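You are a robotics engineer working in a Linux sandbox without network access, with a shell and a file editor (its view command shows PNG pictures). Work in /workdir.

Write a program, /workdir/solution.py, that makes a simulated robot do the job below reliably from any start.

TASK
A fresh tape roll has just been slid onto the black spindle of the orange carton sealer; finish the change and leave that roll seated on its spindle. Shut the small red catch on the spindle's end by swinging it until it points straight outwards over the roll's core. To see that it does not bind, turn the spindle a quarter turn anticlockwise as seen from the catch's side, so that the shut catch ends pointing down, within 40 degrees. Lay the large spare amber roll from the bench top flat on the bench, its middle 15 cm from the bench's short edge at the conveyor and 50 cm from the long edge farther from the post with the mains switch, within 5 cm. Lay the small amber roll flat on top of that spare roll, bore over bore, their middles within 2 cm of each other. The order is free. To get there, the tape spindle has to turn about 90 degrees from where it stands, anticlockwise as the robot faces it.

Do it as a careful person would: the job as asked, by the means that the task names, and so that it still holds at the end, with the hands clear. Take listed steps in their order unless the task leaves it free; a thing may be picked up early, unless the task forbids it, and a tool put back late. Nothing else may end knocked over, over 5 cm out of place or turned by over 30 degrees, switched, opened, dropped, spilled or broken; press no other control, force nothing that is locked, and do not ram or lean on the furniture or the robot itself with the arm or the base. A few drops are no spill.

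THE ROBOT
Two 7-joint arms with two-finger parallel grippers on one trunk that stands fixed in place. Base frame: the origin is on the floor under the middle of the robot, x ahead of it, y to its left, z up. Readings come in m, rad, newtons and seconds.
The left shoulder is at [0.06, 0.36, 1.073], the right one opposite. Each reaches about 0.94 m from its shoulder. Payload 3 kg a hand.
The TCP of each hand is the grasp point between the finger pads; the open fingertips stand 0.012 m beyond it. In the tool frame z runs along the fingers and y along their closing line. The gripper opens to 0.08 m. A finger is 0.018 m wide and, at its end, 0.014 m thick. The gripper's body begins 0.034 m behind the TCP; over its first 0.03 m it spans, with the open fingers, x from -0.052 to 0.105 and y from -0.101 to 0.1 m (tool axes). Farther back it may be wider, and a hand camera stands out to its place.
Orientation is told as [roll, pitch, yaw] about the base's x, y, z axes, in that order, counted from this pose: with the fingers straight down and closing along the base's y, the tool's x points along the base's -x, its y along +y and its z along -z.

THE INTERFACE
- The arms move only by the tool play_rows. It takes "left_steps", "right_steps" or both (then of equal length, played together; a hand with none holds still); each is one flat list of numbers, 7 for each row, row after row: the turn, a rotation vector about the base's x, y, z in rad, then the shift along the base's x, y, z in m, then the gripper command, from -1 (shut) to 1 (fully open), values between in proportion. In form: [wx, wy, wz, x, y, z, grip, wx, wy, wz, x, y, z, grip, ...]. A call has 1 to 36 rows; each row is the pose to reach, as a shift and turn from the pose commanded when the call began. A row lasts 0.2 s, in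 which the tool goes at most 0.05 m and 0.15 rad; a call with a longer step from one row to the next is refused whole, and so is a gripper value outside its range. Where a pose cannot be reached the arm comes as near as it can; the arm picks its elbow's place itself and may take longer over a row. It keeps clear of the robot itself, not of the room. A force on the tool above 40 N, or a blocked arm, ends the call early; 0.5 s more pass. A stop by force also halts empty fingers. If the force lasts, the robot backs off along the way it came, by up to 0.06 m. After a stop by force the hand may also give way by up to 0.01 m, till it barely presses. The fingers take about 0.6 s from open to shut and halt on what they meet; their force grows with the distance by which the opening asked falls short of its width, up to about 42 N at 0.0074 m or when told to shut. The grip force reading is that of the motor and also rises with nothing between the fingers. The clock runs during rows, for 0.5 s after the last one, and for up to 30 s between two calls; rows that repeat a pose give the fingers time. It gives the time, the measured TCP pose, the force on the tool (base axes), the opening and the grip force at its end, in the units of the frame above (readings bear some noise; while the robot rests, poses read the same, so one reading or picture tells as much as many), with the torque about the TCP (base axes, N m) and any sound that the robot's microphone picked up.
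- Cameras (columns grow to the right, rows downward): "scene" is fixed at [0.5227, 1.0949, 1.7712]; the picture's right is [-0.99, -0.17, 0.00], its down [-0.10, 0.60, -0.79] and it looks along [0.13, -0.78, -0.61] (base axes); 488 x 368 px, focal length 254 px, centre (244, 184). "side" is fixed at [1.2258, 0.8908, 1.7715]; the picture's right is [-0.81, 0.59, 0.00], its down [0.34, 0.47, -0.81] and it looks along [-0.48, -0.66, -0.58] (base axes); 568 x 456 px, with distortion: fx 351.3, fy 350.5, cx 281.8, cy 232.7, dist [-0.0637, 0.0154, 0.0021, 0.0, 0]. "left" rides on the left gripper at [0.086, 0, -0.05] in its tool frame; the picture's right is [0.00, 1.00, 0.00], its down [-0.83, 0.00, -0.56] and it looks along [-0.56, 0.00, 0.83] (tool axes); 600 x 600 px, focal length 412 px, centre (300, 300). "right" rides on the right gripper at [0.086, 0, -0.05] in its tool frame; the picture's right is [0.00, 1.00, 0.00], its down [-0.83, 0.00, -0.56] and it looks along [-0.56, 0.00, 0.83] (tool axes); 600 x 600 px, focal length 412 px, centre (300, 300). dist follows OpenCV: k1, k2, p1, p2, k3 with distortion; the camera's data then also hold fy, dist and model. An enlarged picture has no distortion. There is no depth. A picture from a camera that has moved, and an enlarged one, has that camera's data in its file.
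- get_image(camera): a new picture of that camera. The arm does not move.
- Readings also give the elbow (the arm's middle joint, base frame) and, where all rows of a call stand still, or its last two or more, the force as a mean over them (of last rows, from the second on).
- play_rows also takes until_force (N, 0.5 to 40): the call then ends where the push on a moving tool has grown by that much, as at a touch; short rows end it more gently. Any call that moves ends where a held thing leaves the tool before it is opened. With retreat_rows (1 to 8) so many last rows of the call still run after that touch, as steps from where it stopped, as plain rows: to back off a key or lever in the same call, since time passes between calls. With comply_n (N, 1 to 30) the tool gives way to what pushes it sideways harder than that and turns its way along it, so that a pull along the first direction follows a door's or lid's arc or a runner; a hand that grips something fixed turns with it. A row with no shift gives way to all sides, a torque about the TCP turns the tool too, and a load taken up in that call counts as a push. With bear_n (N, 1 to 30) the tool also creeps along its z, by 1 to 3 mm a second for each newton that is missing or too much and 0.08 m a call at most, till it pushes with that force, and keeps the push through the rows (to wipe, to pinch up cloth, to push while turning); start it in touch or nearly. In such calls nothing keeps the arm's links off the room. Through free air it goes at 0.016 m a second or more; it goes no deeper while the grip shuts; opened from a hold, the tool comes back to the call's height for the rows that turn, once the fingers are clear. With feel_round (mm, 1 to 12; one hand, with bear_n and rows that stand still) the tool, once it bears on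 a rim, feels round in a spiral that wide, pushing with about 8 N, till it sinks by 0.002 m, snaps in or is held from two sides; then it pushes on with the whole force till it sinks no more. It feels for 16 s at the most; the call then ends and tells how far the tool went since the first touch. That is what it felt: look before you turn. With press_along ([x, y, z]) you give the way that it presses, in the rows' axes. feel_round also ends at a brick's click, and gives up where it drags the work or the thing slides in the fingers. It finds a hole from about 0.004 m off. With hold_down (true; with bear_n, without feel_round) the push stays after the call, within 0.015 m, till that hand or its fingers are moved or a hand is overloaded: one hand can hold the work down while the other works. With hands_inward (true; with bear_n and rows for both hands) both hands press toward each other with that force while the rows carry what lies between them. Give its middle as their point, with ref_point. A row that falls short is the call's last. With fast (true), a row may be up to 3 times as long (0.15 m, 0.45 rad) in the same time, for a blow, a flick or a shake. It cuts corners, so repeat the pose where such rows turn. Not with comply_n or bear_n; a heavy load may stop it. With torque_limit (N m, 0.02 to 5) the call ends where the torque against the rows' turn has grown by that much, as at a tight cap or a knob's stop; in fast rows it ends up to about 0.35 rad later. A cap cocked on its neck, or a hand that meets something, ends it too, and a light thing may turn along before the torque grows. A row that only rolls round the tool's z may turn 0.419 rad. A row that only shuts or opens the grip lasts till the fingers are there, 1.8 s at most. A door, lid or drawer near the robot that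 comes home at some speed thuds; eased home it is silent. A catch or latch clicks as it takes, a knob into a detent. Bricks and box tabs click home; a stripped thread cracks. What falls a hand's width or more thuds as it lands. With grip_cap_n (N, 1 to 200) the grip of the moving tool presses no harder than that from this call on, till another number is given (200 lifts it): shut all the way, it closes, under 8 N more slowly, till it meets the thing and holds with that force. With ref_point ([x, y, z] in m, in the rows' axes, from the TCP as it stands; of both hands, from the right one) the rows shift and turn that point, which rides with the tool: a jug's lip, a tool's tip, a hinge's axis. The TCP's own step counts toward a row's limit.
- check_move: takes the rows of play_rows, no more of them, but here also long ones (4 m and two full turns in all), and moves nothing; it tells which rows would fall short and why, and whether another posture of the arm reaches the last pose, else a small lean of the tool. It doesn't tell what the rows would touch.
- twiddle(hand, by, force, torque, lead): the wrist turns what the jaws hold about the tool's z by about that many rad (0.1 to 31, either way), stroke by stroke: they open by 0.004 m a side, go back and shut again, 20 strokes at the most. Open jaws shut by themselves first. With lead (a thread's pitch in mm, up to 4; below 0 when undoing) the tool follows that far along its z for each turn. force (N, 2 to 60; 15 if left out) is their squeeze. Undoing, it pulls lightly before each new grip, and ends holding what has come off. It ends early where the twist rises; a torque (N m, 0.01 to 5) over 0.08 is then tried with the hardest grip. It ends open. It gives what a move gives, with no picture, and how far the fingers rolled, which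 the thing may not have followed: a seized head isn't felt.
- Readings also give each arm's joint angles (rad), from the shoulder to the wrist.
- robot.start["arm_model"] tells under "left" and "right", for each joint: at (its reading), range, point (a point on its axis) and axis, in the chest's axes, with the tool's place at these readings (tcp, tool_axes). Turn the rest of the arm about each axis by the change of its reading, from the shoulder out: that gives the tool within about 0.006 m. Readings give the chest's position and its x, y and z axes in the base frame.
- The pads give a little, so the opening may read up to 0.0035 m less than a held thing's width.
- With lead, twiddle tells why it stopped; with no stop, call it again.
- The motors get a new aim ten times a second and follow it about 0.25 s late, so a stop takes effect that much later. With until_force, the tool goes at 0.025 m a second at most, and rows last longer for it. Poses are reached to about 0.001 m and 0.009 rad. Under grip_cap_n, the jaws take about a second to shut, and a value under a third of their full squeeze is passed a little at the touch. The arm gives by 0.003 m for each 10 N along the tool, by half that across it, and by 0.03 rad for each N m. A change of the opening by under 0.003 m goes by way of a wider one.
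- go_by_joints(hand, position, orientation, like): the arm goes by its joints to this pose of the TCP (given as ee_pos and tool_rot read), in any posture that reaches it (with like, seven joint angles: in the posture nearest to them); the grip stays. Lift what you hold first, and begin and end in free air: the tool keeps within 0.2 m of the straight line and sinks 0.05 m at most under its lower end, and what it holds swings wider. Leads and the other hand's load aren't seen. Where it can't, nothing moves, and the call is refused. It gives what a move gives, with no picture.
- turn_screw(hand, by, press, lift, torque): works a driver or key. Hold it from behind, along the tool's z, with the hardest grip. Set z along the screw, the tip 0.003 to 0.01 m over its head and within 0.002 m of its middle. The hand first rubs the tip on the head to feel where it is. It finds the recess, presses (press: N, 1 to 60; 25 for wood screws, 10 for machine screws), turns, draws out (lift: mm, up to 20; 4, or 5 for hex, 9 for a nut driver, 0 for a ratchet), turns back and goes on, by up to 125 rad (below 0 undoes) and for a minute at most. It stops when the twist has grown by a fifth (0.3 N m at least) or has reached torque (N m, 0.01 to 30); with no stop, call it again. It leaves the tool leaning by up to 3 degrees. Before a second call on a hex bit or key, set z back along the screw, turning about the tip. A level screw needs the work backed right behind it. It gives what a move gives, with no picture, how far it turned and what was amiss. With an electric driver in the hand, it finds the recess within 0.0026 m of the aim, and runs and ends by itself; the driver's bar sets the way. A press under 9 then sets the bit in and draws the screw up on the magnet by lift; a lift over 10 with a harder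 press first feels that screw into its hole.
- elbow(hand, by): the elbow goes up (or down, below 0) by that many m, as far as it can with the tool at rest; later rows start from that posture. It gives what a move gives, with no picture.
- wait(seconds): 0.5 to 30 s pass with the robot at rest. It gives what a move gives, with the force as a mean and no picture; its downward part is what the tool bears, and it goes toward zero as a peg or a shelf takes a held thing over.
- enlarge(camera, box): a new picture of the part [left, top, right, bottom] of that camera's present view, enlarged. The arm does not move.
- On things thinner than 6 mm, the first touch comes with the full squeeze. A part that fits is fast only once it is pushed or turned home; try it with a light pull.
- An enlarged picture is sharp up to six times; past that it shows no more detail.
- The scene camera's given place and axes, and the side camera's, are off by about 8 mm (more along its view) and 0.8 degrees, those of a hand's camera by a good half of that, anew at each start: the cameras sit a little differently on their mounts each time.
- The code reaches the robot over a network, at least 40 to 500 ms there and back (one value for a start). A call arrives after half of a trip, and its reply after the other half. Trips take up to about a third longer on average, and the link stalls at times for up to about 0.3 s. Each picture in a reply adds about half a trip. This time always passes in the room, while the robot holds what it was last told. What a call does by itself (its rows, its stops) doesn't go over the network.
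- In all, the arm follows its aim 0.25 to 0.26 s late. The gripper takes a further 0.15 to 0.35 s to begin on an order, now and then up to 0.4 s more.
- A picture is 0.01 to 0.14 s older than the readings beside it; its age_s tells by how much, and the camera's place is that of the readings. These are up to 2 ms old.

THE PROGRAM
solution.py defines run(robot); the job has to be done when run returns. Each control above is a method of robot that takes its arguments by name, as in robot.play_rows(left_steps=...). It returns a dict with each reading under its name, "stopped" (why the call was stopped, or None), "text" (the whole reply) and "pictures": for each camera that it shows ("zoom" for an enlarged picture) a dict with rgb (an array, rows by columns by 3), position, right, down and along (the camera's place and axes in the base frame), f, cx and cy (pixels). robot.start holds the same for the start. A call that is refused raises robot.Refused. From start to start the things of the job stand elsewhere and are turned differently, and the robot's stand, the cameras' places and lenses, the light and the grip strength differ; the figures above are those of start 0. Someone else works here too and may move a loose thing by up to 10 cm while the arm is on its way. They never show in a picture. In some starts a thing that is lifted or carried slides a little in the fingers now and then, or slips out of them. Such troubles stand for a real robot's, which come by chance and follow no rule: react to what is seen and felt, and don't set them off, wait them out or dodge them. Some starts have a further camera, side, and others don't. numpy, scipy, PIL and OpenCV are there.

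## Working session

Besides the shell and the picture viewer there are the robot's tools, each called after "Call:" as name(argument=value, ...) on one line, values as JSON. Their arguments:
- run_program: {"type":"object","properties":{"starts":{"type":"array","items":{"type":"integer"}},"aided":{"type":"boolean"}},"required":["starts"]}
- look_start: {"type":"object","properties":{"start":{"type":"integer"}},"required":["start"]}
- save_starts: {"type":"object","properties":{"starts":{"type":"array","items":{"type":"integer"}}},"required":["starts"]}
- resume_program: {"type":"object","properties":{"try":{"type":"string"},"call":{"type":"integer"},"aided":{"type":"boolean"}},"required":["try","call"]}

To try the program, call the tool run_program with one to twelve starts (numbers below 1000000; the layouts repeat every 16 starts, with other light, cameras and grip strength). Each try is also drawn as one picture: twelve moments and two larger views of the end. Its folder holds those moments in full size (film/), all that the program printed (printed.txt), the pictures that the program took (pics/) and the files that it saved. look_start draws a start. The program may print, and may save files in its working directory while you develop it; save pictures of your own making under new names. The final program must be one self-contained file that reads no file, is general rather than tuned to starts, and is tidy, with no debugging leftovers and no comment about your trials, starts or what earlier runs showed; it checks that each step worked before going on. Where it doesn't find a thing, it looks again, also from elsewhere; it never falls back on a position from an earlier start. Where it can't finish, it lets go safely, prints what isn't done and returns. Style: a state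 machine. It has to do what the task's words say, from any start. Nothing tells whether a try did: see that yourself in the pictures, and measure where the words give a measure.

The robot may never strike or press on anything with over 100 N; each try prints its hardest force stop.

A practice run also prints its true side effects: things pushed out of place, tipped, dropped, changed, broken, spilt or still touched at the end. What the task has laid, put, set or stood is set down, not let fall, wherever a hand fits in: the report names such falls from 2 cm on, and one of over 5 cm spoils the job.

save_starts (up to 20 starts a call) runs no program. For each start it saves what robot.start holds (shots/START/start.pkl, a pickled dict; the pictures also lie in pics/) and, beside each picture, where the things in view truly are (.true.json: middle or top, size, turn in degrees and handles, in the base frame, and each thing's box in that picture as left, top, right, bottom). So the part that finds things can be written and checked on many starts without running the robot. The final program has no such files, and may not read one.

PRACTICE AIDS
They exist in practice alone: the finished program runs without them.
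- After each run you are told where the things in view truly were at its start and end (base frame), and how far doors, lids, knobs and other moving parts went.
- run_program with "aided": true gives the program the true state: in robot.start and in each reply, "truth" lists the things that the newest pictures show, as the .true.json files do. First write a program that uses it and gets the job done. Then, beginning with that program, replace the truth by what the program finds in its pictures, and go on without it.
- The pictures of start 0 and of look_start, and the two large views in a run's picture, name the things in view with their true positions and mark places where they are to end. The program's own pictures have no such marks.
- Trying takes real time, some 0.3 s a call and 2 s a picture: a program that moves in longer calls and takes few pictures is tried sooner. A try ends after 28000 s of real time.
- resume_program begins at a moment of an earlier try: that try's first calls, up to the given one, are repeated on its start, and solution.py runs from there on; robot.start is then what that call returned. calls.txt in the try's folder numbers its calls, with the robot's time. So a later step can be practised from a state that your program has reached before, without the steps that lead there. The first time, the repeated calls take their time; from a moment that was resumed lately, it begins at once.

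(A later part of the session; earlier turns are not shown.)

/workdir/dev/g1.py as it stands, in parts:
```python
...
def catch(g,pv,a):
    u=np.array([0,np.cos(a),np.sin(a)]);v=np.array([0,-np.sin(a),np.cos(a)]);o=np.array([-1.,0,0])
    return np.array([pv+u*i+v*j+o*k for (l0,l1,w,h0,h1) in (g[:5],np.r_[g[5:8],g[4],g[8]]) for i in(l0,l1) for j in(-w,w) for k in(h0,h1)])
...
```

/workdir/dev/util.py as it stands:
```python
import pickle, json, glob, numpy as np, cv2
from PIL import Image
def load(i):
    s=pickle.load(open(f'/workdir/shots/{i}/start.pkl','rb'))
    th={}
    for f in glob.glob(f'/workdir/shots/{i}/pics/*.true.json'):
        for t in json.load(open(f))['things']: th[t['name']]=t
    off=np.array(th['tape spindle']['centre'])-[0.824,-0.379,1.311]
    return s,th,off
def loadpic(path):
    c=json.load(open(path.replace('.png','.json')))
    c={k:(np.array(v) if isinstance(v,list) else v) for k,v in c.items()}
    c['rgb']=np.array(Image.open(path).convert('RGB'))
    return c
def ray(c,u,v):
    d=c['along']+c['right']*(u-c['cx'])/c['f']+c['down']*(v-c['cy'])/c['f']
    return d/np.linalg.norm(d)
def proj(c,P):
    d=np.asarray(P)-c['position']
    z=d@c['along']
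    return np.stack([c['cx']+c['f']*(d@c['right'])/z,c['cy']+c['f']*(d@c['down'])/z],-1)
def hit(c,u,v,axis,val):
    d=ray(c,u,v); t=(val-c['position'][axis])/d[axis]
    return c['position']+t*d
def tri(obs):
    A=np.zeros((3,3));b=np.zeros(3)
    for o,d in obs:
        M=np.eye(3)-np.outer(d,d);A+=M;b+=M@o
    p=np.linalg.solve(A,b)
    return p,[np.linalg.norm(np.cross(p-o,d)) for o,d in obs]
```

```bash
cd /workdir/dev; cat > part1.py <<'E'
"""Finish the tape change at the carton sealer and stack the two spare rolls on the bench.

The right hand shuts the catch and turns the spindle; the left hand moves the rolls. Each hand
first works out how its camera sits on its mount, from several views of the same roll.
Lengths are in metres, angles in radians, places in the base frame.
"""
from collections import namedtuple

import cv2
import numpy as np
from scipy.ndimage import map_coordinates
from scipy.optimize import least_squares
from scipy.spatial.transform import Rotation

AHEAD, LEFT, UP = np.eye(3)
DEG = np.pi / 180

# The hand, in its tool frame.
FINGERS_DOWN = np.diag([-1.0, 1.0, -1.0])
CAMERA_PLACE = np.array([0.086, 0.0, -0.05])
CAMERA_AXES = np.array([[0.0, -0.827, -0.562], [1.0, 0.0, 0.0], [0.0, -0.562, 0.827]])
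MOUNT_DOUBT = np.array([0.005, 0.005, 0.005, 0.008, 0.008, 0.008])
FULL_GAP = 0.08

# The tape rolls: radius of the amber face, and the opening with which its wall is taken.
Roll = namedtuple("Roll", "name radius opening")
LARGE = Roll("large roll", 0.1042, 0.08)
SMALL = Roll("small roll", 0.0545, 0.042)
BORE_RADIUS = 0.0375
CORE_RADIUS = 0.0416
ROLL_WIDTH = 0.048

# The spindle and its catch. The catch is a bar with a fin on it: two boxes, each given by its
# spans along the catch, across it and out from the spindle's end, counted from the pivot.
ROLL_SAG = 0.002
SPINDLE_END = 0.014
PIVOT_RADIUS = 0.022
CATCH_BOXES = (((-0.005, 0.0257), (-0.004, 0.004), (0.001, 0.004)),
               ((-0.005, 0.0165), (-0.0016, 0.0016), (0.004, 0.0228)))
CATCH_ROUNDING = 0.001
FIN_MIDDLE = 0.006
FIN_GRIP_HEIGHT = 0.0205

# The job: the spare roll's distances from the short edge and the far long edge of the bench.
FROM_SHORT_EDGE = 0.15
FROM_FAR_EDGE = 0.50


def norm(vector):
    return np.linalg.norm(vector, axis=-1)


def unit(vector):
    return vector / norm(vector)[..., None]


def turn(vector):
    """The rotation matrix of a rotation vector."""
    return Rotation.from_rotvec(vector).as_matrix()


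def heading(angle):
    """The level direction at this angle from straight ahead."""
    return np.stack([np.cos(angle), np.sin(angle), 0 * angle], axis=-1)


def wrap(angle):
    return (angle + np.pi) % (2 * np.pi) - np.pi


def plane_axes(normal):
    """Two axes across the normal, the second a quarter turn anticlockwise from the first."""
    first = unit(np.cross(UP if abs(normal[2]) < 0.7 else AHEAD, normal))
    return np.array([first, np.cross(normal, first)])


def spokes(normal, angles):
    """Directions at these angles in the plane across the normal."""
    return np.stack([np.cos(angles), np.sin(angles)], axis=-1) @ plane_axes(normal)


def sample(image, pixels):
    return map_coordinates(image, [pixels[..., 1], pixels[..., 0]], order=1)


def disc(size):
    return cv2.getStructuringElement(cv2.MORPH_ELLIPSE, (size, size))


# ---------------------------------------------------------------------------------- pictures

class View:
    """A picture from a hand's camera. The mount is the camera's shift and turn off its place."""

    def __init__(self, picture, gap, mount):
        self.f = picture["f"]
        self.centre = np.array([picture["cx"], picture["cy"]]) - 0.5
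        self.given_origin = np.array(picture["position"], float)
        self.given_axes = Rotation.from_matrix(
            np.column_stack([picture[key] for key in ("right", "down", "along")])).as_matrix()
        self.set_mount(mount)
        rgb = np.asarray(picture["rgb"], np.float32)
        if picture.get("dist") is not None:
            lens = np.array([[self.f, 0, self.centre[0]],
                             [0, picture.get("fy", self.f), self.centre[1]], [0, 0, 1]])
            square = lens.copy()
            square[1, 1] = self.f
            rgb = cv2.undistort(rgb, lens, np.array(picture["dist"], float), None, square)
        self.rgb = cv2.GaussianBlur(rgb, (0, 0), 0.8)
        red, green, blue = cv2.split(self.rgb)
        self.chroma = red - blue
        self.hue = (green - blue) / np.maximum(self.chroma, 1)
        self.saturation = self.chroma / np.maximum(red, 50)
        self.amber = np.clip((self.saturation - 0.27) / 0.25, 0, 1) * (abs(self.hue - 0.6) < 0.38)
        self.clear = self._clear_of_fingers(gap, mount)

    def _clear_of_fingers(self, gap, mount):
        clear = np.zeros(self.chroma.shape, np.float32)
        clear[3:-3, 3:-3] = 1
        for side in (-1, 1):
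            corners = np.array([(x, side * (gap / 2 + y), z) for x in (-0.013, 0.013)
                                for y, z in ((-0.003, 0.015), (0.018, 0.015),
                                             (-0.003, -0.034), (0.04, -0.034))])
            seen = ((corners - CAMERA_PLACE) @ CAMERA_AXES - mount[:3]) @ turn(mount[3:])
            outline = self.centre + self.f * seen[:, :2] / seen[:, 2:]
            cv2.fillConvexPoly(clear, cv2.convexHull(outline.astype(np.int32)), 0)
        return clear

    def set_mount(self, mount):
        self.origin = self.given_origin + self.given_axes @ mount[:3]
        self.axes = self.given_axes @ turn(mount[3:])

    def pixels(self, points):
        seen = (points - self.origin) @ self.axes
        return self.centre + self.f * seen[..., :2] / np.maximum(seen[..., 2:], 1e-3)

    def on_plane(self, pixels, point, normal):
        """Where the sight lines of these pixels meet a plane."""
        flat = (pixels - self.centre) / self.f
        rays = flat @ self.axes[:, :2].T + self.axes[:, 2]
        return self.origin + rays * ((point - self.origin) @ normal / (rays @ normal))[..., None]


# ------------------------------------------------------------------------------------- rolls

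Face = namedtuple("Face", "roll centre normal")
Edges = namedtuple("Edges", "pixels radii expected")


def face_edges(view, face, reach, rim_only=False):
    """Where the amber ends, within reach of the face's expected rim and of its core."""
    outward = spokes(face.normal, np.linspace(0, 2 * np.pi, 120, endpoint=False))
    side_hidden = outward @ (view.origin - face.centre) < face.roll.radius
    circles = [(face.roll.radius, outward[side_hidden], 1)]
    if not rim_only:
        circles.append((CORE_RADIUS, outward, -1))
    radii = np.concatenate([np.full(len(ways), radius) for radius, ways, _ in circles])
    points = face.centre + np.vstack([radius * ways for radius, ways, _ in circles])
    off_amber = np.vstack([sign * ways for _, ways, sign in circles])
    start = view.pixels(points)
    stride = view.pixels(points + reach * off_amber) - start
    span = np.maximum(norm(stride), 3.0)
    way = stride / np.maximum(norm(stride), 1e-9)[:, None]
    steps = np.linspace(-1, 1, 41)
    probes = start[:, None] + steps[:, None] * (span[:, None] * way)[:, None]
    inner, outer = probes - 1.5 * way[:, None], probes + 1.5 * way[:, None]
    drop = sample(view.chroma, inner) - sample(view.chroma, outer)
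    drop *= sample(view.clear, probes) > 0.99
    best, rows = drop.argmax(axis=1), np.arange(len(radii))
    peak = drop[rows, best]
    in_sight = sample(view.clear, start) > 0.99
    bright = sample(view.rgb[..., 0], inner[rows, best])
    found = in_sight & (peak > 6 + 0.07 * bright) & (abs(steps[best]) < 1)
    weight = np.maximum(drop - 0.8 * peak[:, None], 0) * (abs(steps - steps[best, None]) < 0.5)
    offset = weight @ steps / np.maximum(weight.sum(axis=1), 1e-9)
    pixels = start + (offset * span)[:, None] * way
    return Edges(pixels[found], radii[found], int(in_sight.sum()))


def edge_errors(view, face, edges):
    """How far each edge lies off its circle, in units of the error to be expected."""
    points = view.on_plane(edges.pixels, face.centre, face.normal)
    tolerance = 0.0002 + 0.5 * norm(face.centre - view.origin) / view.f
    return (norm(points - face.centre) - edges.radii) / tolerance


def agreement(view, face, edges):
    """The share of the face's outline in sight that the picture bears out."""
    return np.sum(abs(edge_errors(view, face, edges)) < 2.5) / max(edges.expected, 30)


def moved(face, change):
    """The face shifted along its two axes and its normal, and tipped towards its two axes."""
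    change = np.pad(change, (0, 5 - len(change)))
    axes = plane_axes(face.normal)
    return Face(face.roll, face.centre + change[:2] @ axes + change[2] * face.normal,
                unit(face.normal + change[3:] @ axes))


def fit_face(view, face, freedoms, rim_only=False, reaches=(0.008, 0.004, 0.002)):
    """Fit a face to the picture; gives the face and its agreement, which is 0 if none fits."""
    for reach in reaches:
        edges = face_edges(view, face, reach, rim_only)
        if len(edges.radii) < 12:
            return face, 0.0
        fit = least_squares(lambda change: edge_errors(view, moved(face, change), edges),
                            np.zeros(freedoms), loss="cauchy", f_scale=reach / 0.0015,
                            x_scale=np.array([1, 1, 1, 10, 10])[:freedoms] * 0.001, max_nfev=25)
        face = moved(face, fit.x)
    return face, agreement(view, face, edges)


def face_candidates(view, roll, point, normal, span, count=1):
    """The places in a plane, within span of a point, that look most like this roll's face."""
    cell = 0.003
    half = int((span + roll.radius) / cell)
    ticks = np.arange(-half, half + 1) * cell
    grid = point + np.stack(np.meshgrid(ticks, ticks), axis=-1) @ plane_axes(normal)
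    pixels = np.clip(view.pixels(grid), -9, 9999).astype(np.float32)
    clear = cv2.remap(view.clear, pixels, None, cv2.INTER_LINEAR)
    amber = cv2.remap(view.amber, pixels, None, cv2.INTER_LINEAR) * clear
    reach = int((roll.radius + 0.02) / cell)
    radius = np.hypot(*np.mgrid[-reach:reach + 1, -reach:reach + 1]) * cell
    score = np.zeros_like(amber)
    for inner, outer, weight in ((CORE_RADIUS, roll.radius, 1.0), (0, BORE_RADIUS, -0.6),
                                 (roll.radius + 0.003, roll.radius + 0.018, -0.4)):
        ring = ((radius >= inner) & (radius <= outer)).astype(np.float32)
        ring /= ring.sum()
        share, seen = (cv2.filter2D(image, -1, ring, borderType=cv2.BORDER_CONSTANT)
                       for image in (amber, clear))
        score += weight * share / np.maximum(seen, 0.6 if weight > 0 else 0.2)
    found = []
    for _ in range(count):
        row, column = np.unravel_index(score.argmax(), score.shape)
        if score[row, column] > 0.3:
            found.append((float(score[row, column]), Face(roll, grid[row, column], normal)))
        cv2.circle(score, (int(column), int(row)), reach, 0, -1)
    return found


def find_large_face(view, normal, points, span):
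    """Find a large roll's face of about this normal, in the planes through these points."""
    found = [hit for point in points for hit in face_candidates(view, LARGE, point, normal, span)]
    for _, guess in sorted(found, key=lambda hit: -hit[0])[:3]:
        face, _ = fit_face(view, guess, 3, reaches=(0.012, 0.006))
        face, quality = fit_face(view, face, 5)
        if quality > 0.55:
            return face
    return None


def calibrate(sightings, freedoms):
    """Fit the camera's mount and the faces to all (view, face) sightings together.

    Gives the mount, the face of each roll and the poorest agreement among the sightings.
    """
    seen = [(view, face.roll, face_edges(view, face, 0.002)) for view, face in sightings]
    guesses = {face.roll: face for _, face in sightings}

    def place(values):
        for view, _, _ in seen:
            view.set_mount(values[:6])
        changes = values[6:].reshape(-1, freedoms)
        return {roll: moved(guesses[roll], change) for roll, change in zip(guesses, changes)}

    def errors(values):
        faces = place(values)
        return np.concatenate([edge_errors(view, faces[roll], edges) for view, roll, edges in seen]
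                              + [values[:6] / MOUNT_DOUBT])

    values = np.zeros(6 + freedoms * len(guesses))
    for loss in ("soft_l1", "cauchy"):
        values = least_squares(errors, values, loss=loss, f_scale=1.5, x_scale=0.001).x
    faces = place(values)
    return values[:6], faces, min(agreement(view, faces[roll], edges) for view, roll, edges in seen)


# ------------------------------------------------------------------------------------- catch

class Spindle(namedtuple("Spindle", "end normal angle opening")):
    """The middle of the spindle's end, its outward axis, the direction of the catch's pivot and
    how far the catch stands open, clockwise from pointing straight outwards."""

    @property
    def pivot(self):
        return self.end + PIVOT_RADIUS * spokes(self.normal, self.angle)

    @property
    def catch_axes(self):
        """Along the catch, across it and out from the spindle's end."""
        along = spokes(self.normal, self.angle - self.opening)
        return np.array([along, np.cross(self.normal, along), self.normal])

    @property
    def turn_left(self):
        """The anticlockwise turn that brings the pivot straight under the spindle's axis."""
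        return wrap(-np.pi / 2 - self.angle)


SUPPORT_WAYS = heading(np.linspace(0, 2 * np.pi, 24, endpoint=False))[:, :2]
CATCH_CORNERS = np.array([(a, b, c) for box in CATCH_BOXES
                          for a in box[0] for b in box[1] for c in box[2]])


def catch_outline(view, end):
    """How far the red patch on the spindle's end extends in each direction of the picture."""
    red = (view.saturation > 0.3) & (view.hue < 0.22) & (view.chroma > 20)
    rows, columns = np.indices(red.shape)
    middle = view.pixels(end)
    scale = view.f / norm(end - view.origin)
    red &= np.hypot(columns - middle[0], rows - middle[1]) < 0.062 * scale
    red = cv2.morphologyEx(red.astype(np.uint8), cv2.MORPH_OPEN, disc(3))
    count, labels, stats, _ = cv2.connectedComponentsWithStats(red)
    if count < 2 or stats[1:, cv2.CC_STAT_AREA].max() < (0.008 * scale) ** 2:
        return None
    patch = labels == 1 + stats[1:, cv2.CC_STAT_AREA].argmax()
    return (np.column_stack([columns[patch], rows[patch]]) @ SUPPORT_WAYS.T).max(axis=0)


def find_catch(views, face):
    """Fit the spindle and its catch to views of the roll that hangs on it, or give None."""
    end = face.centre + ROLL_SAG * UP + SPINDLE_END * face.normal
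    outlines = [(view, catch_outline(view, end)) for view in views]
    outlines = [(view, outline) for view, outline in outlines if outline is not None]
    if not outlines:
        return None

    def errors(angles):
        spindle = Spindle(end, face.normal, *angles)
        corners = spindle.pivot + CATCH_CORNERS @ spindle.catch_axes
        return np.concatenate([
            ((view.pixels(corners) @ SUPPORT_WAYS.T).max(axis=0) - outline)
            * norm(spindle.pivot - view.origin) / view.f + CATCH_ROUNDING
            for view, outline in outlines]) / 0.001

    guesses = [(angle * DEG, opening * DEG)
               for angle in range(0, 360, 12) for opening in range(0, 121, 20)]
    guess = min(guesses, key=lambda angles: abs(errors(angles)).sum())
    fit = least_squares(errors, guess, loss="cauchy", f_scale=0.7)
    if np.median(abs(fit.fun)) > 1.2:
        return None
    return Spindle(end, face.normal, *fit.x)

E
cat > t1.py <<'E'
from part1 import *
import util,time,glob
np.set_printoptions(precision=4,suppress=True,linewidth=200)
Z=np.zeros(6)
V=[View(util.loadpic(f'/workdir/runs/003_start0/pics/{n}_right.png'),.08,Z) for n in ['004','006','009','011','014','016']]
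t=time.time()
f=find_large_face(V[0],-AHEAD,[np.array([x,-.38,1.33]) for x in np.arange(.66,1.05,.02)],.25);print(f,time.time()-t)
S=[]
for v in V:
    g=find_large_face(v,f.normal,[f.centre],.05);print(g.centre,g.normal);S.append((v,g))
m,F,q=calibrate(S,5);print(m,F,q,time.time()-t)
for vs in [V]+[[v] for v in V]:
    s=find_catch(vs,F[LARGE]);print(s.pivot,s.angle/DEG,s.opening/DEG,s.turn_left/DEG)
print(time.time()-t)
V=[View(util.loadpic(f'/workdir/runs/005_start1/pics/{n}_left.png'),.08,Z) for n in ['004','006','009']]
f=find_large_face(V[0],UP,[np.array([.7,.5,z]) for z in np.arange(.6,.95,.025)],.45);print(f,time.time()-t)
S=[]
for v in V:
    for roll in (LARGE,SMALL):
        for sc,g in face_candidates(v,roll,np.r_[.7,.5,f.centre[2]],UP,.45,2):
            g,q=fit_face(v,g,3);print(roll.name,sc,g.centre,q)
            if q>.8:S.append((v,g));break
m,F,q=calibrate(S,3);print(m,F,q,time.time()-t)
np.save('/tmp/m1.npy',m)
for n,gap,c in [('012',.08,[.66,.408,.764]),('014',.08,[.66,.408,.764]),('018',.067,[.659,.41,.764]),('020',.067,[.659,.411,.784]),('029',.08,[.935,.47,.764]),('035',.044,[.694,.685,.764]),('037',.044,[.694,.685,.764]),('041',.017,[.696,.686,.764]),('043',.017,[.695,.689,.831]),('046',.017,[.93,.471,.831]),('052',.044,[.93,.47,.812]),('054',.044,[.93,.47,.812])]:
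    v=View(util.loadpic(f'/workdir/runs/005_start1/pics/{n}_left.png'),gap,m)
    roll=LARGE if n<'030' else SMALL
    for fr in (2,3,5):
        g,q=fit_face(v,Face(roll,np.array(c)+[.003,-.002,0],UP),fr);print(n,fr,(g.centre-c)*1e3,g.normal[:2],round(q,2),end=' | ')
    print()
    if n>='046':
        g,q=fit_face(v,Face(LARGE,np.array([.932,.472,.764]),UP),2,True);print('  large rim',g.centre,q)
E
python3 t1.py
```

```text
Face(roll=Roll(name='large roll', radius=0.1042, opening=0.08), centre=array([ 0.7971, -0.3829,  1.3131]), normal=array([-1.    , -0.0018,  0.0058])) 1.5808308124542236
[ 0.7971 -0.3829  1.3131] [-1.     -0.0018  0.0058]
[ 0.797  -0.3829  1.3134] [-1.     -0.0005  0.0029]
[ 0.7969 -0.3742  1.3126] [-1.      0.0043  0.0014]
[ 0.7973 -0.3753  1.3037] [-1.      0.0014 -0.0059]
[ 0.7972 -0.3739  1.3126] [-1.      0.0042  0.0016]
[ 0.797  -0.3837  1.3131] [-1.     -0.001   0.0036]
[ 0.0043  0.001  -0.0115 -0.005  -0.0025  0.002 ] {Roll(name='large roll', radius=0.1042, opening=0.08): Face(roll=Roll(name='large roll', radius=0.1042, opening=0.08), centre=array([ 0.7865, -0.3791,  1.3087]), normal=array([-1.    , -0.0002, -0.0013]))} 0.7411764705882353 2.144063949584961
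[ 0.7725 -0.3571  1.3112] 178.684793594355 98.7840157339849 91.31520640564499
[ 0.7725 -0.3571  1.3111] 178.75737889838692 99.39600656544391 91.24262110161305
[ 0.7725 -0.3571  1.3109] 179.48849457878723 100.13577563123538 90.51150542121275
[ 0.7725 -0.3571  1.3113] 178.28133453238104 97.37173663884306 91.71866546761898
[ 0.7725 -0.3571  1.3112] 178.5294778691755 98.57048539004856 91.47052213082449
[ 0.7725 -0.3571  1.3112] 178.72677922509249 98.30776875410774 91.27322077490747
[ 0.7725 -0.3571  1.3111] 178.89429787173242 98.92618198876308 91.10570212826758
2.872103691101074
Face(roll=Roll(name='large roll', radius=0.1042, opening=0.08), centre=array([0.6585, 0.4068, 0.7626]), normal=array([ 0.0112, -0.0049,  0.9999])) 6.350277662277222
large roll 0.9917120933532715 [0.6593 0.4064 0.7606] 1.0
small roll 0.869894802570343 [0.6977 0.6889 0.7512] 1.0
large roll 0.9822298288345337 [0.6594 0.4046 0.7619] 1.0
small roll 0.9427334666252136 [0.693  0.6841 0.7651] 1.0
large roll 0.9762594699859619 [0.6581 0.4047 0.7638] 1.0
small roll 0.970677375793457 [0.6916 0.6826 0.7673] 1.0
[-0.0028 -0.0068 -0.0002 -0.0127  0.004  -0.0061] {Roll(name='large roll', radius=0.1042, opening=0.08): Face(roll=Roll(name='large roll', radius=0.1042, opening=0.08), centre=array([0.6592, 0.4064, 0.766 ]), normal=array([0., 0., 1.])), Roll(name='small roll', radius=0.0545, opening=0.042): Face(roll=Roll(name='small roll', radius=0.0545, opening=0.042), centre=array([0.6909, 0.6846, 0.7644]), normal=array([0., 0., 1.]))} 1.0 7.294612646102905
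012 2 [-0.5172  0.3289  0.    ] [0. 0.] 0.77 | 012 3 [-0.6269  0.6449  2.2843] [0. 0.] 1.0 | 012 5 [-0.5262  0.6569  2.1194] [0.0041 0.0041] 1.0 | 
014 2 [-0.6718  1.2829  0.    ] [0. 0.] 0.98 | 014 3 [-0.3668  1.461   1.8339] [0. 0.] 0.99 | 014 5 [-0.3231  1.4825  1.9931] [0.0027 0.0044] 0.99 | 
018 2 [-0.1141  1.4881  0.    ] [0. 0.] 0.57 | 018 3 [0.114  1.1408 2.0205] [0. 0.] 0.77 | 018 5 [0.1421 1.1748 2.2808] [0.0031 0.0051] 0.73 | 
020 2 [-0.0739  1.9432  0.    ] [0. 0.] 0.53 | 020 3 [0.2882 1.6505 2.0323] [0. 0.] 0.77 | 020 5 [0.3899 1.7009 2.4096] [0.0071 0.0071] 0.73 | 
029 2 [-1.1804  1.4658  0.    ] [0. 0.] 0.79 | 029 3 [-0.9224  1.4899  2.2679] [0. 0.] 1.0 | 029 5 [-0.8761  1.4796  2.1865] [0.0043 0.0007] 1.0 | 
035 2 [-0.2442 -0.0243  0.    ] [0. 0.] 0.72 | 035 3 [-0.701   0.8785  2.5703] [0. 0.] 1.0 | 035 5 [-0.6388  0.8696  2.7587] [ 0.0033 -0.0074] 1.0 | 
037 2 [-1.1786  0.8359  0.    ] [0. 0.] 0.78 | 037 3 [-0.4245  1.5153  2.4693] [0. 0.] 1.0 | 037 5 [-0.4593  1.5812  2.6014] [-0.006  -0.0034] 1.0 | 
041 2 [-0.6869  0.7141  0.    ] [0. 0.] 0.63 | 041 3 [-10.2178  40.8392  69.4167] [0. 0.] 0.0 | 041 5 [-16.2356  47.5054  83.7767] [ 0.7349 -0.2793] 0.0 | 
043 2 [-0.4198 -0.2959  0.    ] [0. 0.] 0.63 | 043 3 [-0.6914  1.1347  2.6647] [0. 0.] 0.73 | 043 5 [-14.2009  45.1486  83.8116] [ 0.7269 -0.2175] 0.0 | 
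046 2 [0.1435 0.6576 0.    ] [0. 0.] 0.63 | 046 3 [-7.1652 40.6191 69.0509] [0. 0.] 0.0 | 046 5 [-12.9396  47.4769  84.9534] [ 0.6948 -0.1354] 0.0 | 
  large rim [0.934  0.4716 0.764 ] 1.0
052 2 [-0.1578  0.2833  0.    ] [0. 0.] 0.49 | 052 3 [-0.5149  1.0866  2.5176] [0. 0.] 0.72 | 052 5 [-0.4856  1.0623  2.497 ] [0.0037 0.002 ] 0.73 | 
  large rim [0.9339 0.4716 0.764 ] 0.7313432835820896
054 2 [-0.0996  0.4351  0.    ] [0. 0.] 0.64 | 054 3 [-1.0069  1.2729  2.7804] [0. 0.] 0.63 | 054 5 [-0.9604  1.2998  2.7386] [0.0052 0.0068] 0.63 | 
  large rim [0.9342 0.4702 0.764 ] 0.956989247311828
```

```bash
cd /workdir; ls; ls dev runs; cat dev/part1.py
```

```text
dev
pics
runs
shots
solution.py
start0
dev:
base.py
c1.py
c2.py
g1.py
kin.py
m1.py
mont.py
p1.py
p2.py
p3.py
p4.py
part1.py
t1.py
util.py

runs:
002_start0
003_start0
004_start0
005_start1
"""Finish the tape change at the carton sealer and stack the two spare rolls on the bench.

The right hand shuts the catch and turns the spindle; the left hand moves the rolls. Each hand
first works out how its camera sits on its mount, from several views of the same roll.
Lengths are in metres, angles in radians, places in the base frame.
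"""
from collections import namedtuple

import cv2
import numpy as np
from scipy.ndimage import map_coordinates
from scipy.optimize import least_squares
from scipy.spatial.transform import Rotation

AHEAD, LEFT, UP = np.eye(3)
DEG = np.pi / 180

# The hand, in its tool frame.
FINGERS_DOWN = np.diag([-1.0, 1.0, -1.0])
CAMERA_PLACE = np.array([0.086, 0.0, -0.05])
CAMERA_AXES = np.array([[0.0, -0.827, -0.562], [1.0, 0.0, 0.0], [0.0, -0.562, 0.827]])
MOUNT_DOUBT = np.array([0.005, 0.005, 0.005, 0.008, 0.008, 0.008])
FULL_GAP = 0.08

# The tape rolls: radius of the amber face, and the opening with which its wall is taken.
Roll = namedtuple("Roll", "name radius opening")
LARGE = Roll("large roll", 0.1042, 0.08)
SMALL = Roll("small roll", 0.0545, 0.042)
BORE_RADIUS = 0.0375
CORE_RADIUS = 0.0416
ROLL_WIDTH = 0.048

# The spindle and its catch. The catch is a bar with a fin on it: two boxes, each given by its
# spans along the catch, across it and out from the spindle's end, counted from the pivot.
ROLL_SAG = 0.002
SPINDLE_END = 0.014
PIVOT_RADIUS = 0.022
CATCH_BOXES = (((-0.005, 0.0257), (-0.004, 0.004), (0.001, 0.004)),
               ((-0.005, 0.0165), (-0.0016, 0.0016), (0.004, 0.0228)))
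CATCH_ROUNDING = 0.001
FIN_MIDDLE = 0.006
FIN_GRIP_HEIGHT = 0.0205

# The job: the spare roll's distances from the short edge and the far long edge of the bench.
FROM_SHORT_EDGE = 0.15
FROM_FAR_EDGE = 0.50


def norm(vector):
    return np.linalg.norm(vector, axis=-1)


def unit(vector):
    return vector / norm(vector)[..., None]


def turn(vector):
    """The rotation matrix of a rotation vector."""
    return Rotation.from_rotvec(vector).as_matrix()


def heading(angle):
    """The level direction at this angle from straight ahead."""
    return np.stack([np.cos(angle), np.sin(angle), 0 * angle], axis=-1)


def wrap(angle):
    return (angle + np.pi) % (2 * np.pi) - np.pi


def plane_axes(normal):
    """Two axes across the normal, the second a quarter turn anticlockwise from the first."""
    first = unit(np.cross(UP if abs(normal[2]) < 0.7 else AHEAD, normal))
    return np.array([first, np.cross(normal, first)])


def spokes(normal, angles):
    """Directions at these angles in the plane across the normal."""
    return np.stack([np.cos(angles), np.sin(angles)], axis=-1) @ plane_axes(normal)


def sample(image, pixels):
    return map_coordinates(image, [pixels[..., 1], pixels[..., 0]], order=1)


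def disc(size):
    return cv2.getStructuringElement(cv2.MORPH_ELLIPSE, (size, size))


# ---------------------------------------------------------------------------------- pictures

class View:
    """A picture from a hand's camera. The mount is the camera's shift and turn off its place."""

    def __init__(self, picture, gap, mount):
        self.f = picture["f"]
        self.centre = np.array([picture["cx"], picture["cy"]]) - 0.5
        self.given_origin = np.array(picture["position"], float)
        self.given_axes = Rotation.from_matrix(
            np.column_stack([picture[key] for key in ("right", "down", "along")])).as_matrix()
        self.set_mount(mount)
        rgb = np.asarray(picture["rgb"], np.float32)
        if picture.get("dist") is not None:
            lens = np.array([[self.f, 0, self.centre[0]],
                             [0, picture.get("fy", self.f), self.centre[1]], [0, 0, 1]])
            square = lens.copy()
            square[1, 1] = self.f
            rgb = cv2.undistort(rgb, lens, np.array(picture["dist"], float), None, square)
        self.rgb = cv2.GaussianBlur(rgb, (0, 0), 0.8)
        red, green, blue = cv2.split(self.rgb)
        self.chroma = red - blue
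        self.hue = (green - blue) / np.maximum(self.chroma, 1)
        self.saturation = self.chroma / np.maximum(red, 50)
        self.amber = np.clip((self.saturation - 0.27) / 0.25, 0, 1) * (abs(self.hue - 0.6) < 0.38)
        self.clear = self._clear_of_fingers(gap, mount)

    def _clear_of_fingers(self, gap, mount):
        clear = np.zeros(self.chroma.shape, np.float32)
        clear[3:-3, 3:-3] = 1
        for side in (-1, 1):
            corners = np.array([(x, side * (gap / 2 + y), z) for x in (-0.013, 0.013)
                                for y, z in ((-0.003, 0.015), (0.018, 0.015),
                                             (-0.003, -0.034), (0.04, -0.034))])
            seen = ((corners - CAMERA_PLACE) @ CAMERA_AXES - mount[:3]) @ turn(mount[3:])
            outline = self.centre + self.f * seen[:, :2] / seen[:, 2:]
            cv2.fillConvexPoly(clear, cv2.convexHull(outline.astype(np.int32)), 0)
        return clear

    def set_mount(self, mount):
        self.origin = self.given_origin + self.given_axes @ mount[:3]
        self.axes = self.given_axes @ turn(mount[3:])

    def pixels(self, points):
        seen = (points - self.origin) @ self.axes
        return self.centre + self.f * seen[..., :2] / np.maximum(seen[..., 2:], 1e-3)

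    def on_plane(self, pixels, point, normal):
        """Where the sight lines of these pixels meet a plane."""
        flat = (pixels - self.centre) / self.f
        rays = flat @ self.axes[:, :2].T + self.axes[:, 2]
        return self.origin + rays * ((point - self.origin) @ normal / (rays @ normal))[..., None]


# ------------------------------------------------------------------------------------- rolls

Face = namedtuple("Face", "roll centre normal")
Edges = namedtuple("Edges", "pixels radii expected")


def face_edges(view, face, reach, rim_only=False):
    """Where the amber ends, within reach of the face's expected rim and of its core."""
    outward = spokes(face.normal, np.linspace(0, 2 * np.pi, 120, endpoint=False))
    side_hidden = outward @ (view.origin - face.centre) < face.roll.radius
    circles = [(face.roll.radius, outward[side_hidden], 1)]
    if not rim_only:
        circles.append((CORE_RADIUS, outward, -1))
    radii = np.concatenate([np.full(len(ways), radius) for radius, ways, _ in circles])
    points = face.centre + np.vstack([radius * ways for radius, ways, _ in circles])
    off_amber = np.vstack([sign * ways for _, ways, sign in circles])
    start = view.pixels(points)
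    stride = view.pixels(points + reach * off_amber) - start
    span = np.maximum(norm(stride), 3.0)
    way = stride / np.maximum(norm(stride), 1e-9)[:, None]
    steps = np.linspace(-1, 1, 41)
    probes = start[:, None] + steps[:, None] * (span[:, None] * way)[:, None]
    inner, outer = probes - 1.5 * way[:, None], probes + 1.5 * way[:, None]
    drop = sample(view.chroma, inner) - sample(view.chroma, outer)
    drop *= sample(view.clear, probes) > 0.99
    best, rows = drop.argmax(axis=1), np.arange(len(radii))
    peak = drop[rows, best]
    in_sight = sample(view.clear, start) > 0.99
    bright = sample(view.rgb[..., 0], inner[rows, best])
    found = in_sight & (peak > 6 + 0.07 * bright) & (abs(steps[best]) < 1)
    weight = np.maximum(drop - 0.8 * peak[:, None], 0) * (abs(steps - steps[best, None]) < 0.5)
    offset = weight @ steps / np.maximum(weight.sum(axis=1), 1e-9)
    pixels = start + (offset * span)[:, None] * way
    return Edges(pixels[found], radii[found], int(in_sight.sum()))


def edge_errors(view, face, edges):
    """How far each edge lies off its circle, in units of the error to be expected."""
    points = view.on_plane(edges.pixels, face.centre, face.normal)
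    tolerance = 0.0002 + 0.5 * norm(face.centre - view.origin) / view.f
    return (norm(points - face.centre) - edges.radii) / tolerance


def agreement(view, face, edges):
    """The share of the face's outline in sight that the picture bears out."""
    return np.sum(abs(edge_errors(view, face, edges)) < 2.5) / max(edges.expected, 30)


def moved(face, change):
    """The face shifted along its two axes and its normal, and tipped towards its two axes."""
    change = np.pad(change, (0, 5 - len(change)))
    axes = plane_axes(face.normal)
    return Face(face.roll, face.centre + change[:2] @ axes + change[2] * face.normal,
                unit(face.normal + change[3:] @ axes))


def fit_face(view, face, freedoms, rim_only=False, reaches=(0.008, 0.004, 0.002)):
    """Fit a face to the picture; gives the face and its agreement, which is 0 if none fits."""
    for reach in reaches:
        edges = face_edges(view, face, reach, rim_only)
        if len(edges.radii) < 12:
            return face, 0.0
        fit = least_squares(lambda change: edge_errors(view, moved(face, change), edges),
                            np.zeros(freedoms), loss="cauchy", f_scale=reach / 0.0015,
                            x_scale=np.array([1, 1, 1, 10, 10])[:freedoms] * 0.001, max_nfev=25)
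        face = moved(face, fit.x)
    return face, agreement(view, face, edges)


def face_candidates(view, roll, point, normal, span, count=1):
    """The places in a plane, within span of a point, that look most like this roll's face."""
    cell = 0.003
    half = int((span + roll.radius) / cell)
    ticks = np.arange(-half, half + 1) * cell
    grid = point + np.stack(np.meshgrid(ticks, ticks), axis=-1) @ plane_axes(normal)
    pixels = np.clip(view.pixels(grid), -9, 9999).astype(np.float32)
    clear = cv2.remap(view.clear, pixels, None, cv2.INTER_LINEAR)
    amber = cv2.remap(view.amber, pixels, None, cv2.INTER_LINEAR) * clear
    reach = int((roll.radius + 0.02) / cell)
    radius = np.hypot(*np.mgrid[-reach:reach + 1, -reach:reach + 1]) * cell
    score = np.zeros_like(amber)
    for inner, outer, weight in ((CORE_RADIUS, roll.radius, 1.0), (0, BORE_RADIUS, -0.6),
                                 (roll.radius + 0.003, roll.radius + 0.018, -0.4)):
        ring = ((radius >= inner) & (radius <= outer)).astype(np.float32)
        ring /= ring.sum()
        share, seen = (cv2.filter2D(image, -1, ring, borderType=cv2.BORDER_CONSTANT)
                       for image in (amber, clear))
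        score += weight * share / np.maximum(seen, 0.6 if weight > 0 else 0.2)
    found = []
    for _ in range(count):
        row, column = np.unravel_index(score.argmax(), score.shape)
        if score[row, column] > 0.3:
            found.append((float(score[row, column]), Face(roll, grid[row, column], normal)))
        cv2.circle(score, (int(column), int(row)), reach, 0, -1)
    return found


def find_large_face(view, normal, points, span):
    """Find a large roll's face of about this normal, in the planes through these points."""
    found = [hit for point in points for hit in face_candidates(view, LARGE, point, normal, span)]
    for _, guess in sorted(found, key=lambda hit: -hit[0])[:3]:
        face, _ = fit_face(view, guess, 3, reaches=(0.012, 0.006))
        face, quality = fit_face(view, face, 5)
        if quality > 0.55:
            return face
    return None


def calibrate(sightings, freedoms):
    """Fit the camera's mount and the faces to all (view, face) sightings together.

    Gives the mount, the face of each roll and the poorest agreement among the sightings.
    """
    seen = [(view, face.roll, face_edges(view, face, 0.002)) for view, face in sightings]
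    guesses = {face.roll: face for _, face in sightings}

    def place(values):
        for view, _, _ in seen:
            view.set_mount(values[:6])
        changes = values[6:].reshape(-1, freedoms)
        return {roll: moved(guesses[roll], change) for roll, change in zip(guesses, changes)}

    def errors(values):
        faces = place(values)
        return np.concatenate([edge_errors(view, faces[roll], edges) for view, roll, edges in seen]
                              + [values[:6] / MOUNT_DOUBT])

    values = np.zeros(6 + freedoms * len(guesses))
    for loss in ("soft_l1", "cauchy"):
        values = least_squares(errors, values, loss=loss, f_scale=1.5, x_scale=0.001).x
    faces = place(values)
    return values[:6], faces, min(agreement(view, faces[roll], edges) for view, roll, edges in seen)


# ------------------------------------------------------------------------------------- catch

class Spindle(namedtuple("Spindle", "end normal angle opening")):
    """The middle of the spindle's end, its outward axis, the direction of the catch's pivot and
    how far the catch stands open, clockwise from pointing straight outwards."""

    @property
    def pivot(self):
        return self.end + PIVOT_RADIUS * spokes(self.normal, self.angle)

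    @property
    def catch_axes(self):
        """Along the catch, across it and out from the spindle's end."""
        along = spokes(self.normal, self.angle - self.opening)
        return np.array([along, np.cross(self.normal, along), self.normal])

    @property
    def turn_left(self):
        """The anticlockwise turn that brings the pivot straight under the spindle's axis."""
        return wrap(-np.pi / 2 - self.angle)


SUPPORT_WAYS = heading(np.linspace(0, 2 * np.pi, 24, endpoint=False))[:, :2]
CATCH_CORNERS = np.array([(a, b, c) for box in CATCH_BOXES
                          for a in box[0] for b in box[1] for c in box[2]])


def catch_outline(view, end):
    """How far the red patch on the spindle's end extends in each direction of the picture."""
    red = (view.saturation > 0.3) & (view.hue < 0.22) & (view.chroma > 20)
    rows, columns = np.indices(red.shape)
    middle = view.pixels(end)
    scale = view.f / norm(end - view.origin)
    red &= np.hypot(columns - middle[0], rows - middle[1]) < 0.062 * scale
    red = cv2.morphologyEx(red.astype(np.uint8), cv2.MORPH_OPEN, disc(3))
    count, labels, stats, _ = cv2.connectedComponentsWithStats(red)
    if count < 2 or stats[1:, cv2.CC_STAT_AREA].max() < (0.008 * scale) ** 2:
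        return None
    patch = labels == 1 + stats[1:, cv2.CC_STAT_AREA].argmax()
    return (np.column_stack([columns[patch], rows[patch]]) @ SUPPORT_WAYS.T).max(axis=0)


def find_catch(views, face):
    """Fit the spindle and its catch to views of the roll that hangs on it, or give None."""
    end = face.centre + ROLL_SAG * UP + SPINDLE_END * face.normal
    outlines = [(view, catch_outline(view, end)) for view in views]
    outlines = [(view, outline) for view, outline in outlines if outline is not None]
    if not outlines:
        return None

    def errors(angles):
        spindle = Spindle(end, face.normal, *angles)
        corners = spindle.pivot + CATCH_CORNERS @ spindle.catch_axes
        return np.concatenate([
            ((view.pixels(corners) @ SUPPORT_WAYS.T).max(axis=0) - outline)
            * norm(spindle.pivot - view.origin) / view.f + CATCH_ROUNDING
            for view, outline in outlines]) / 0.001

    guesses = [(angle * DEG, opening * DEG)
               for angle in range(0, 360, 12) for opening in range(0, 121, 20)]
    guess = min(guesses, key=lambda angles: abs(errors(angles)).sum())
    fit = least_squares(errors, guess, loss="cauchy", f_scale=0.7)
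    if np.median(abs(fit.fun)) > 1.2:
        return None
    return Spindle(end, face.normal, *fit.x)
```

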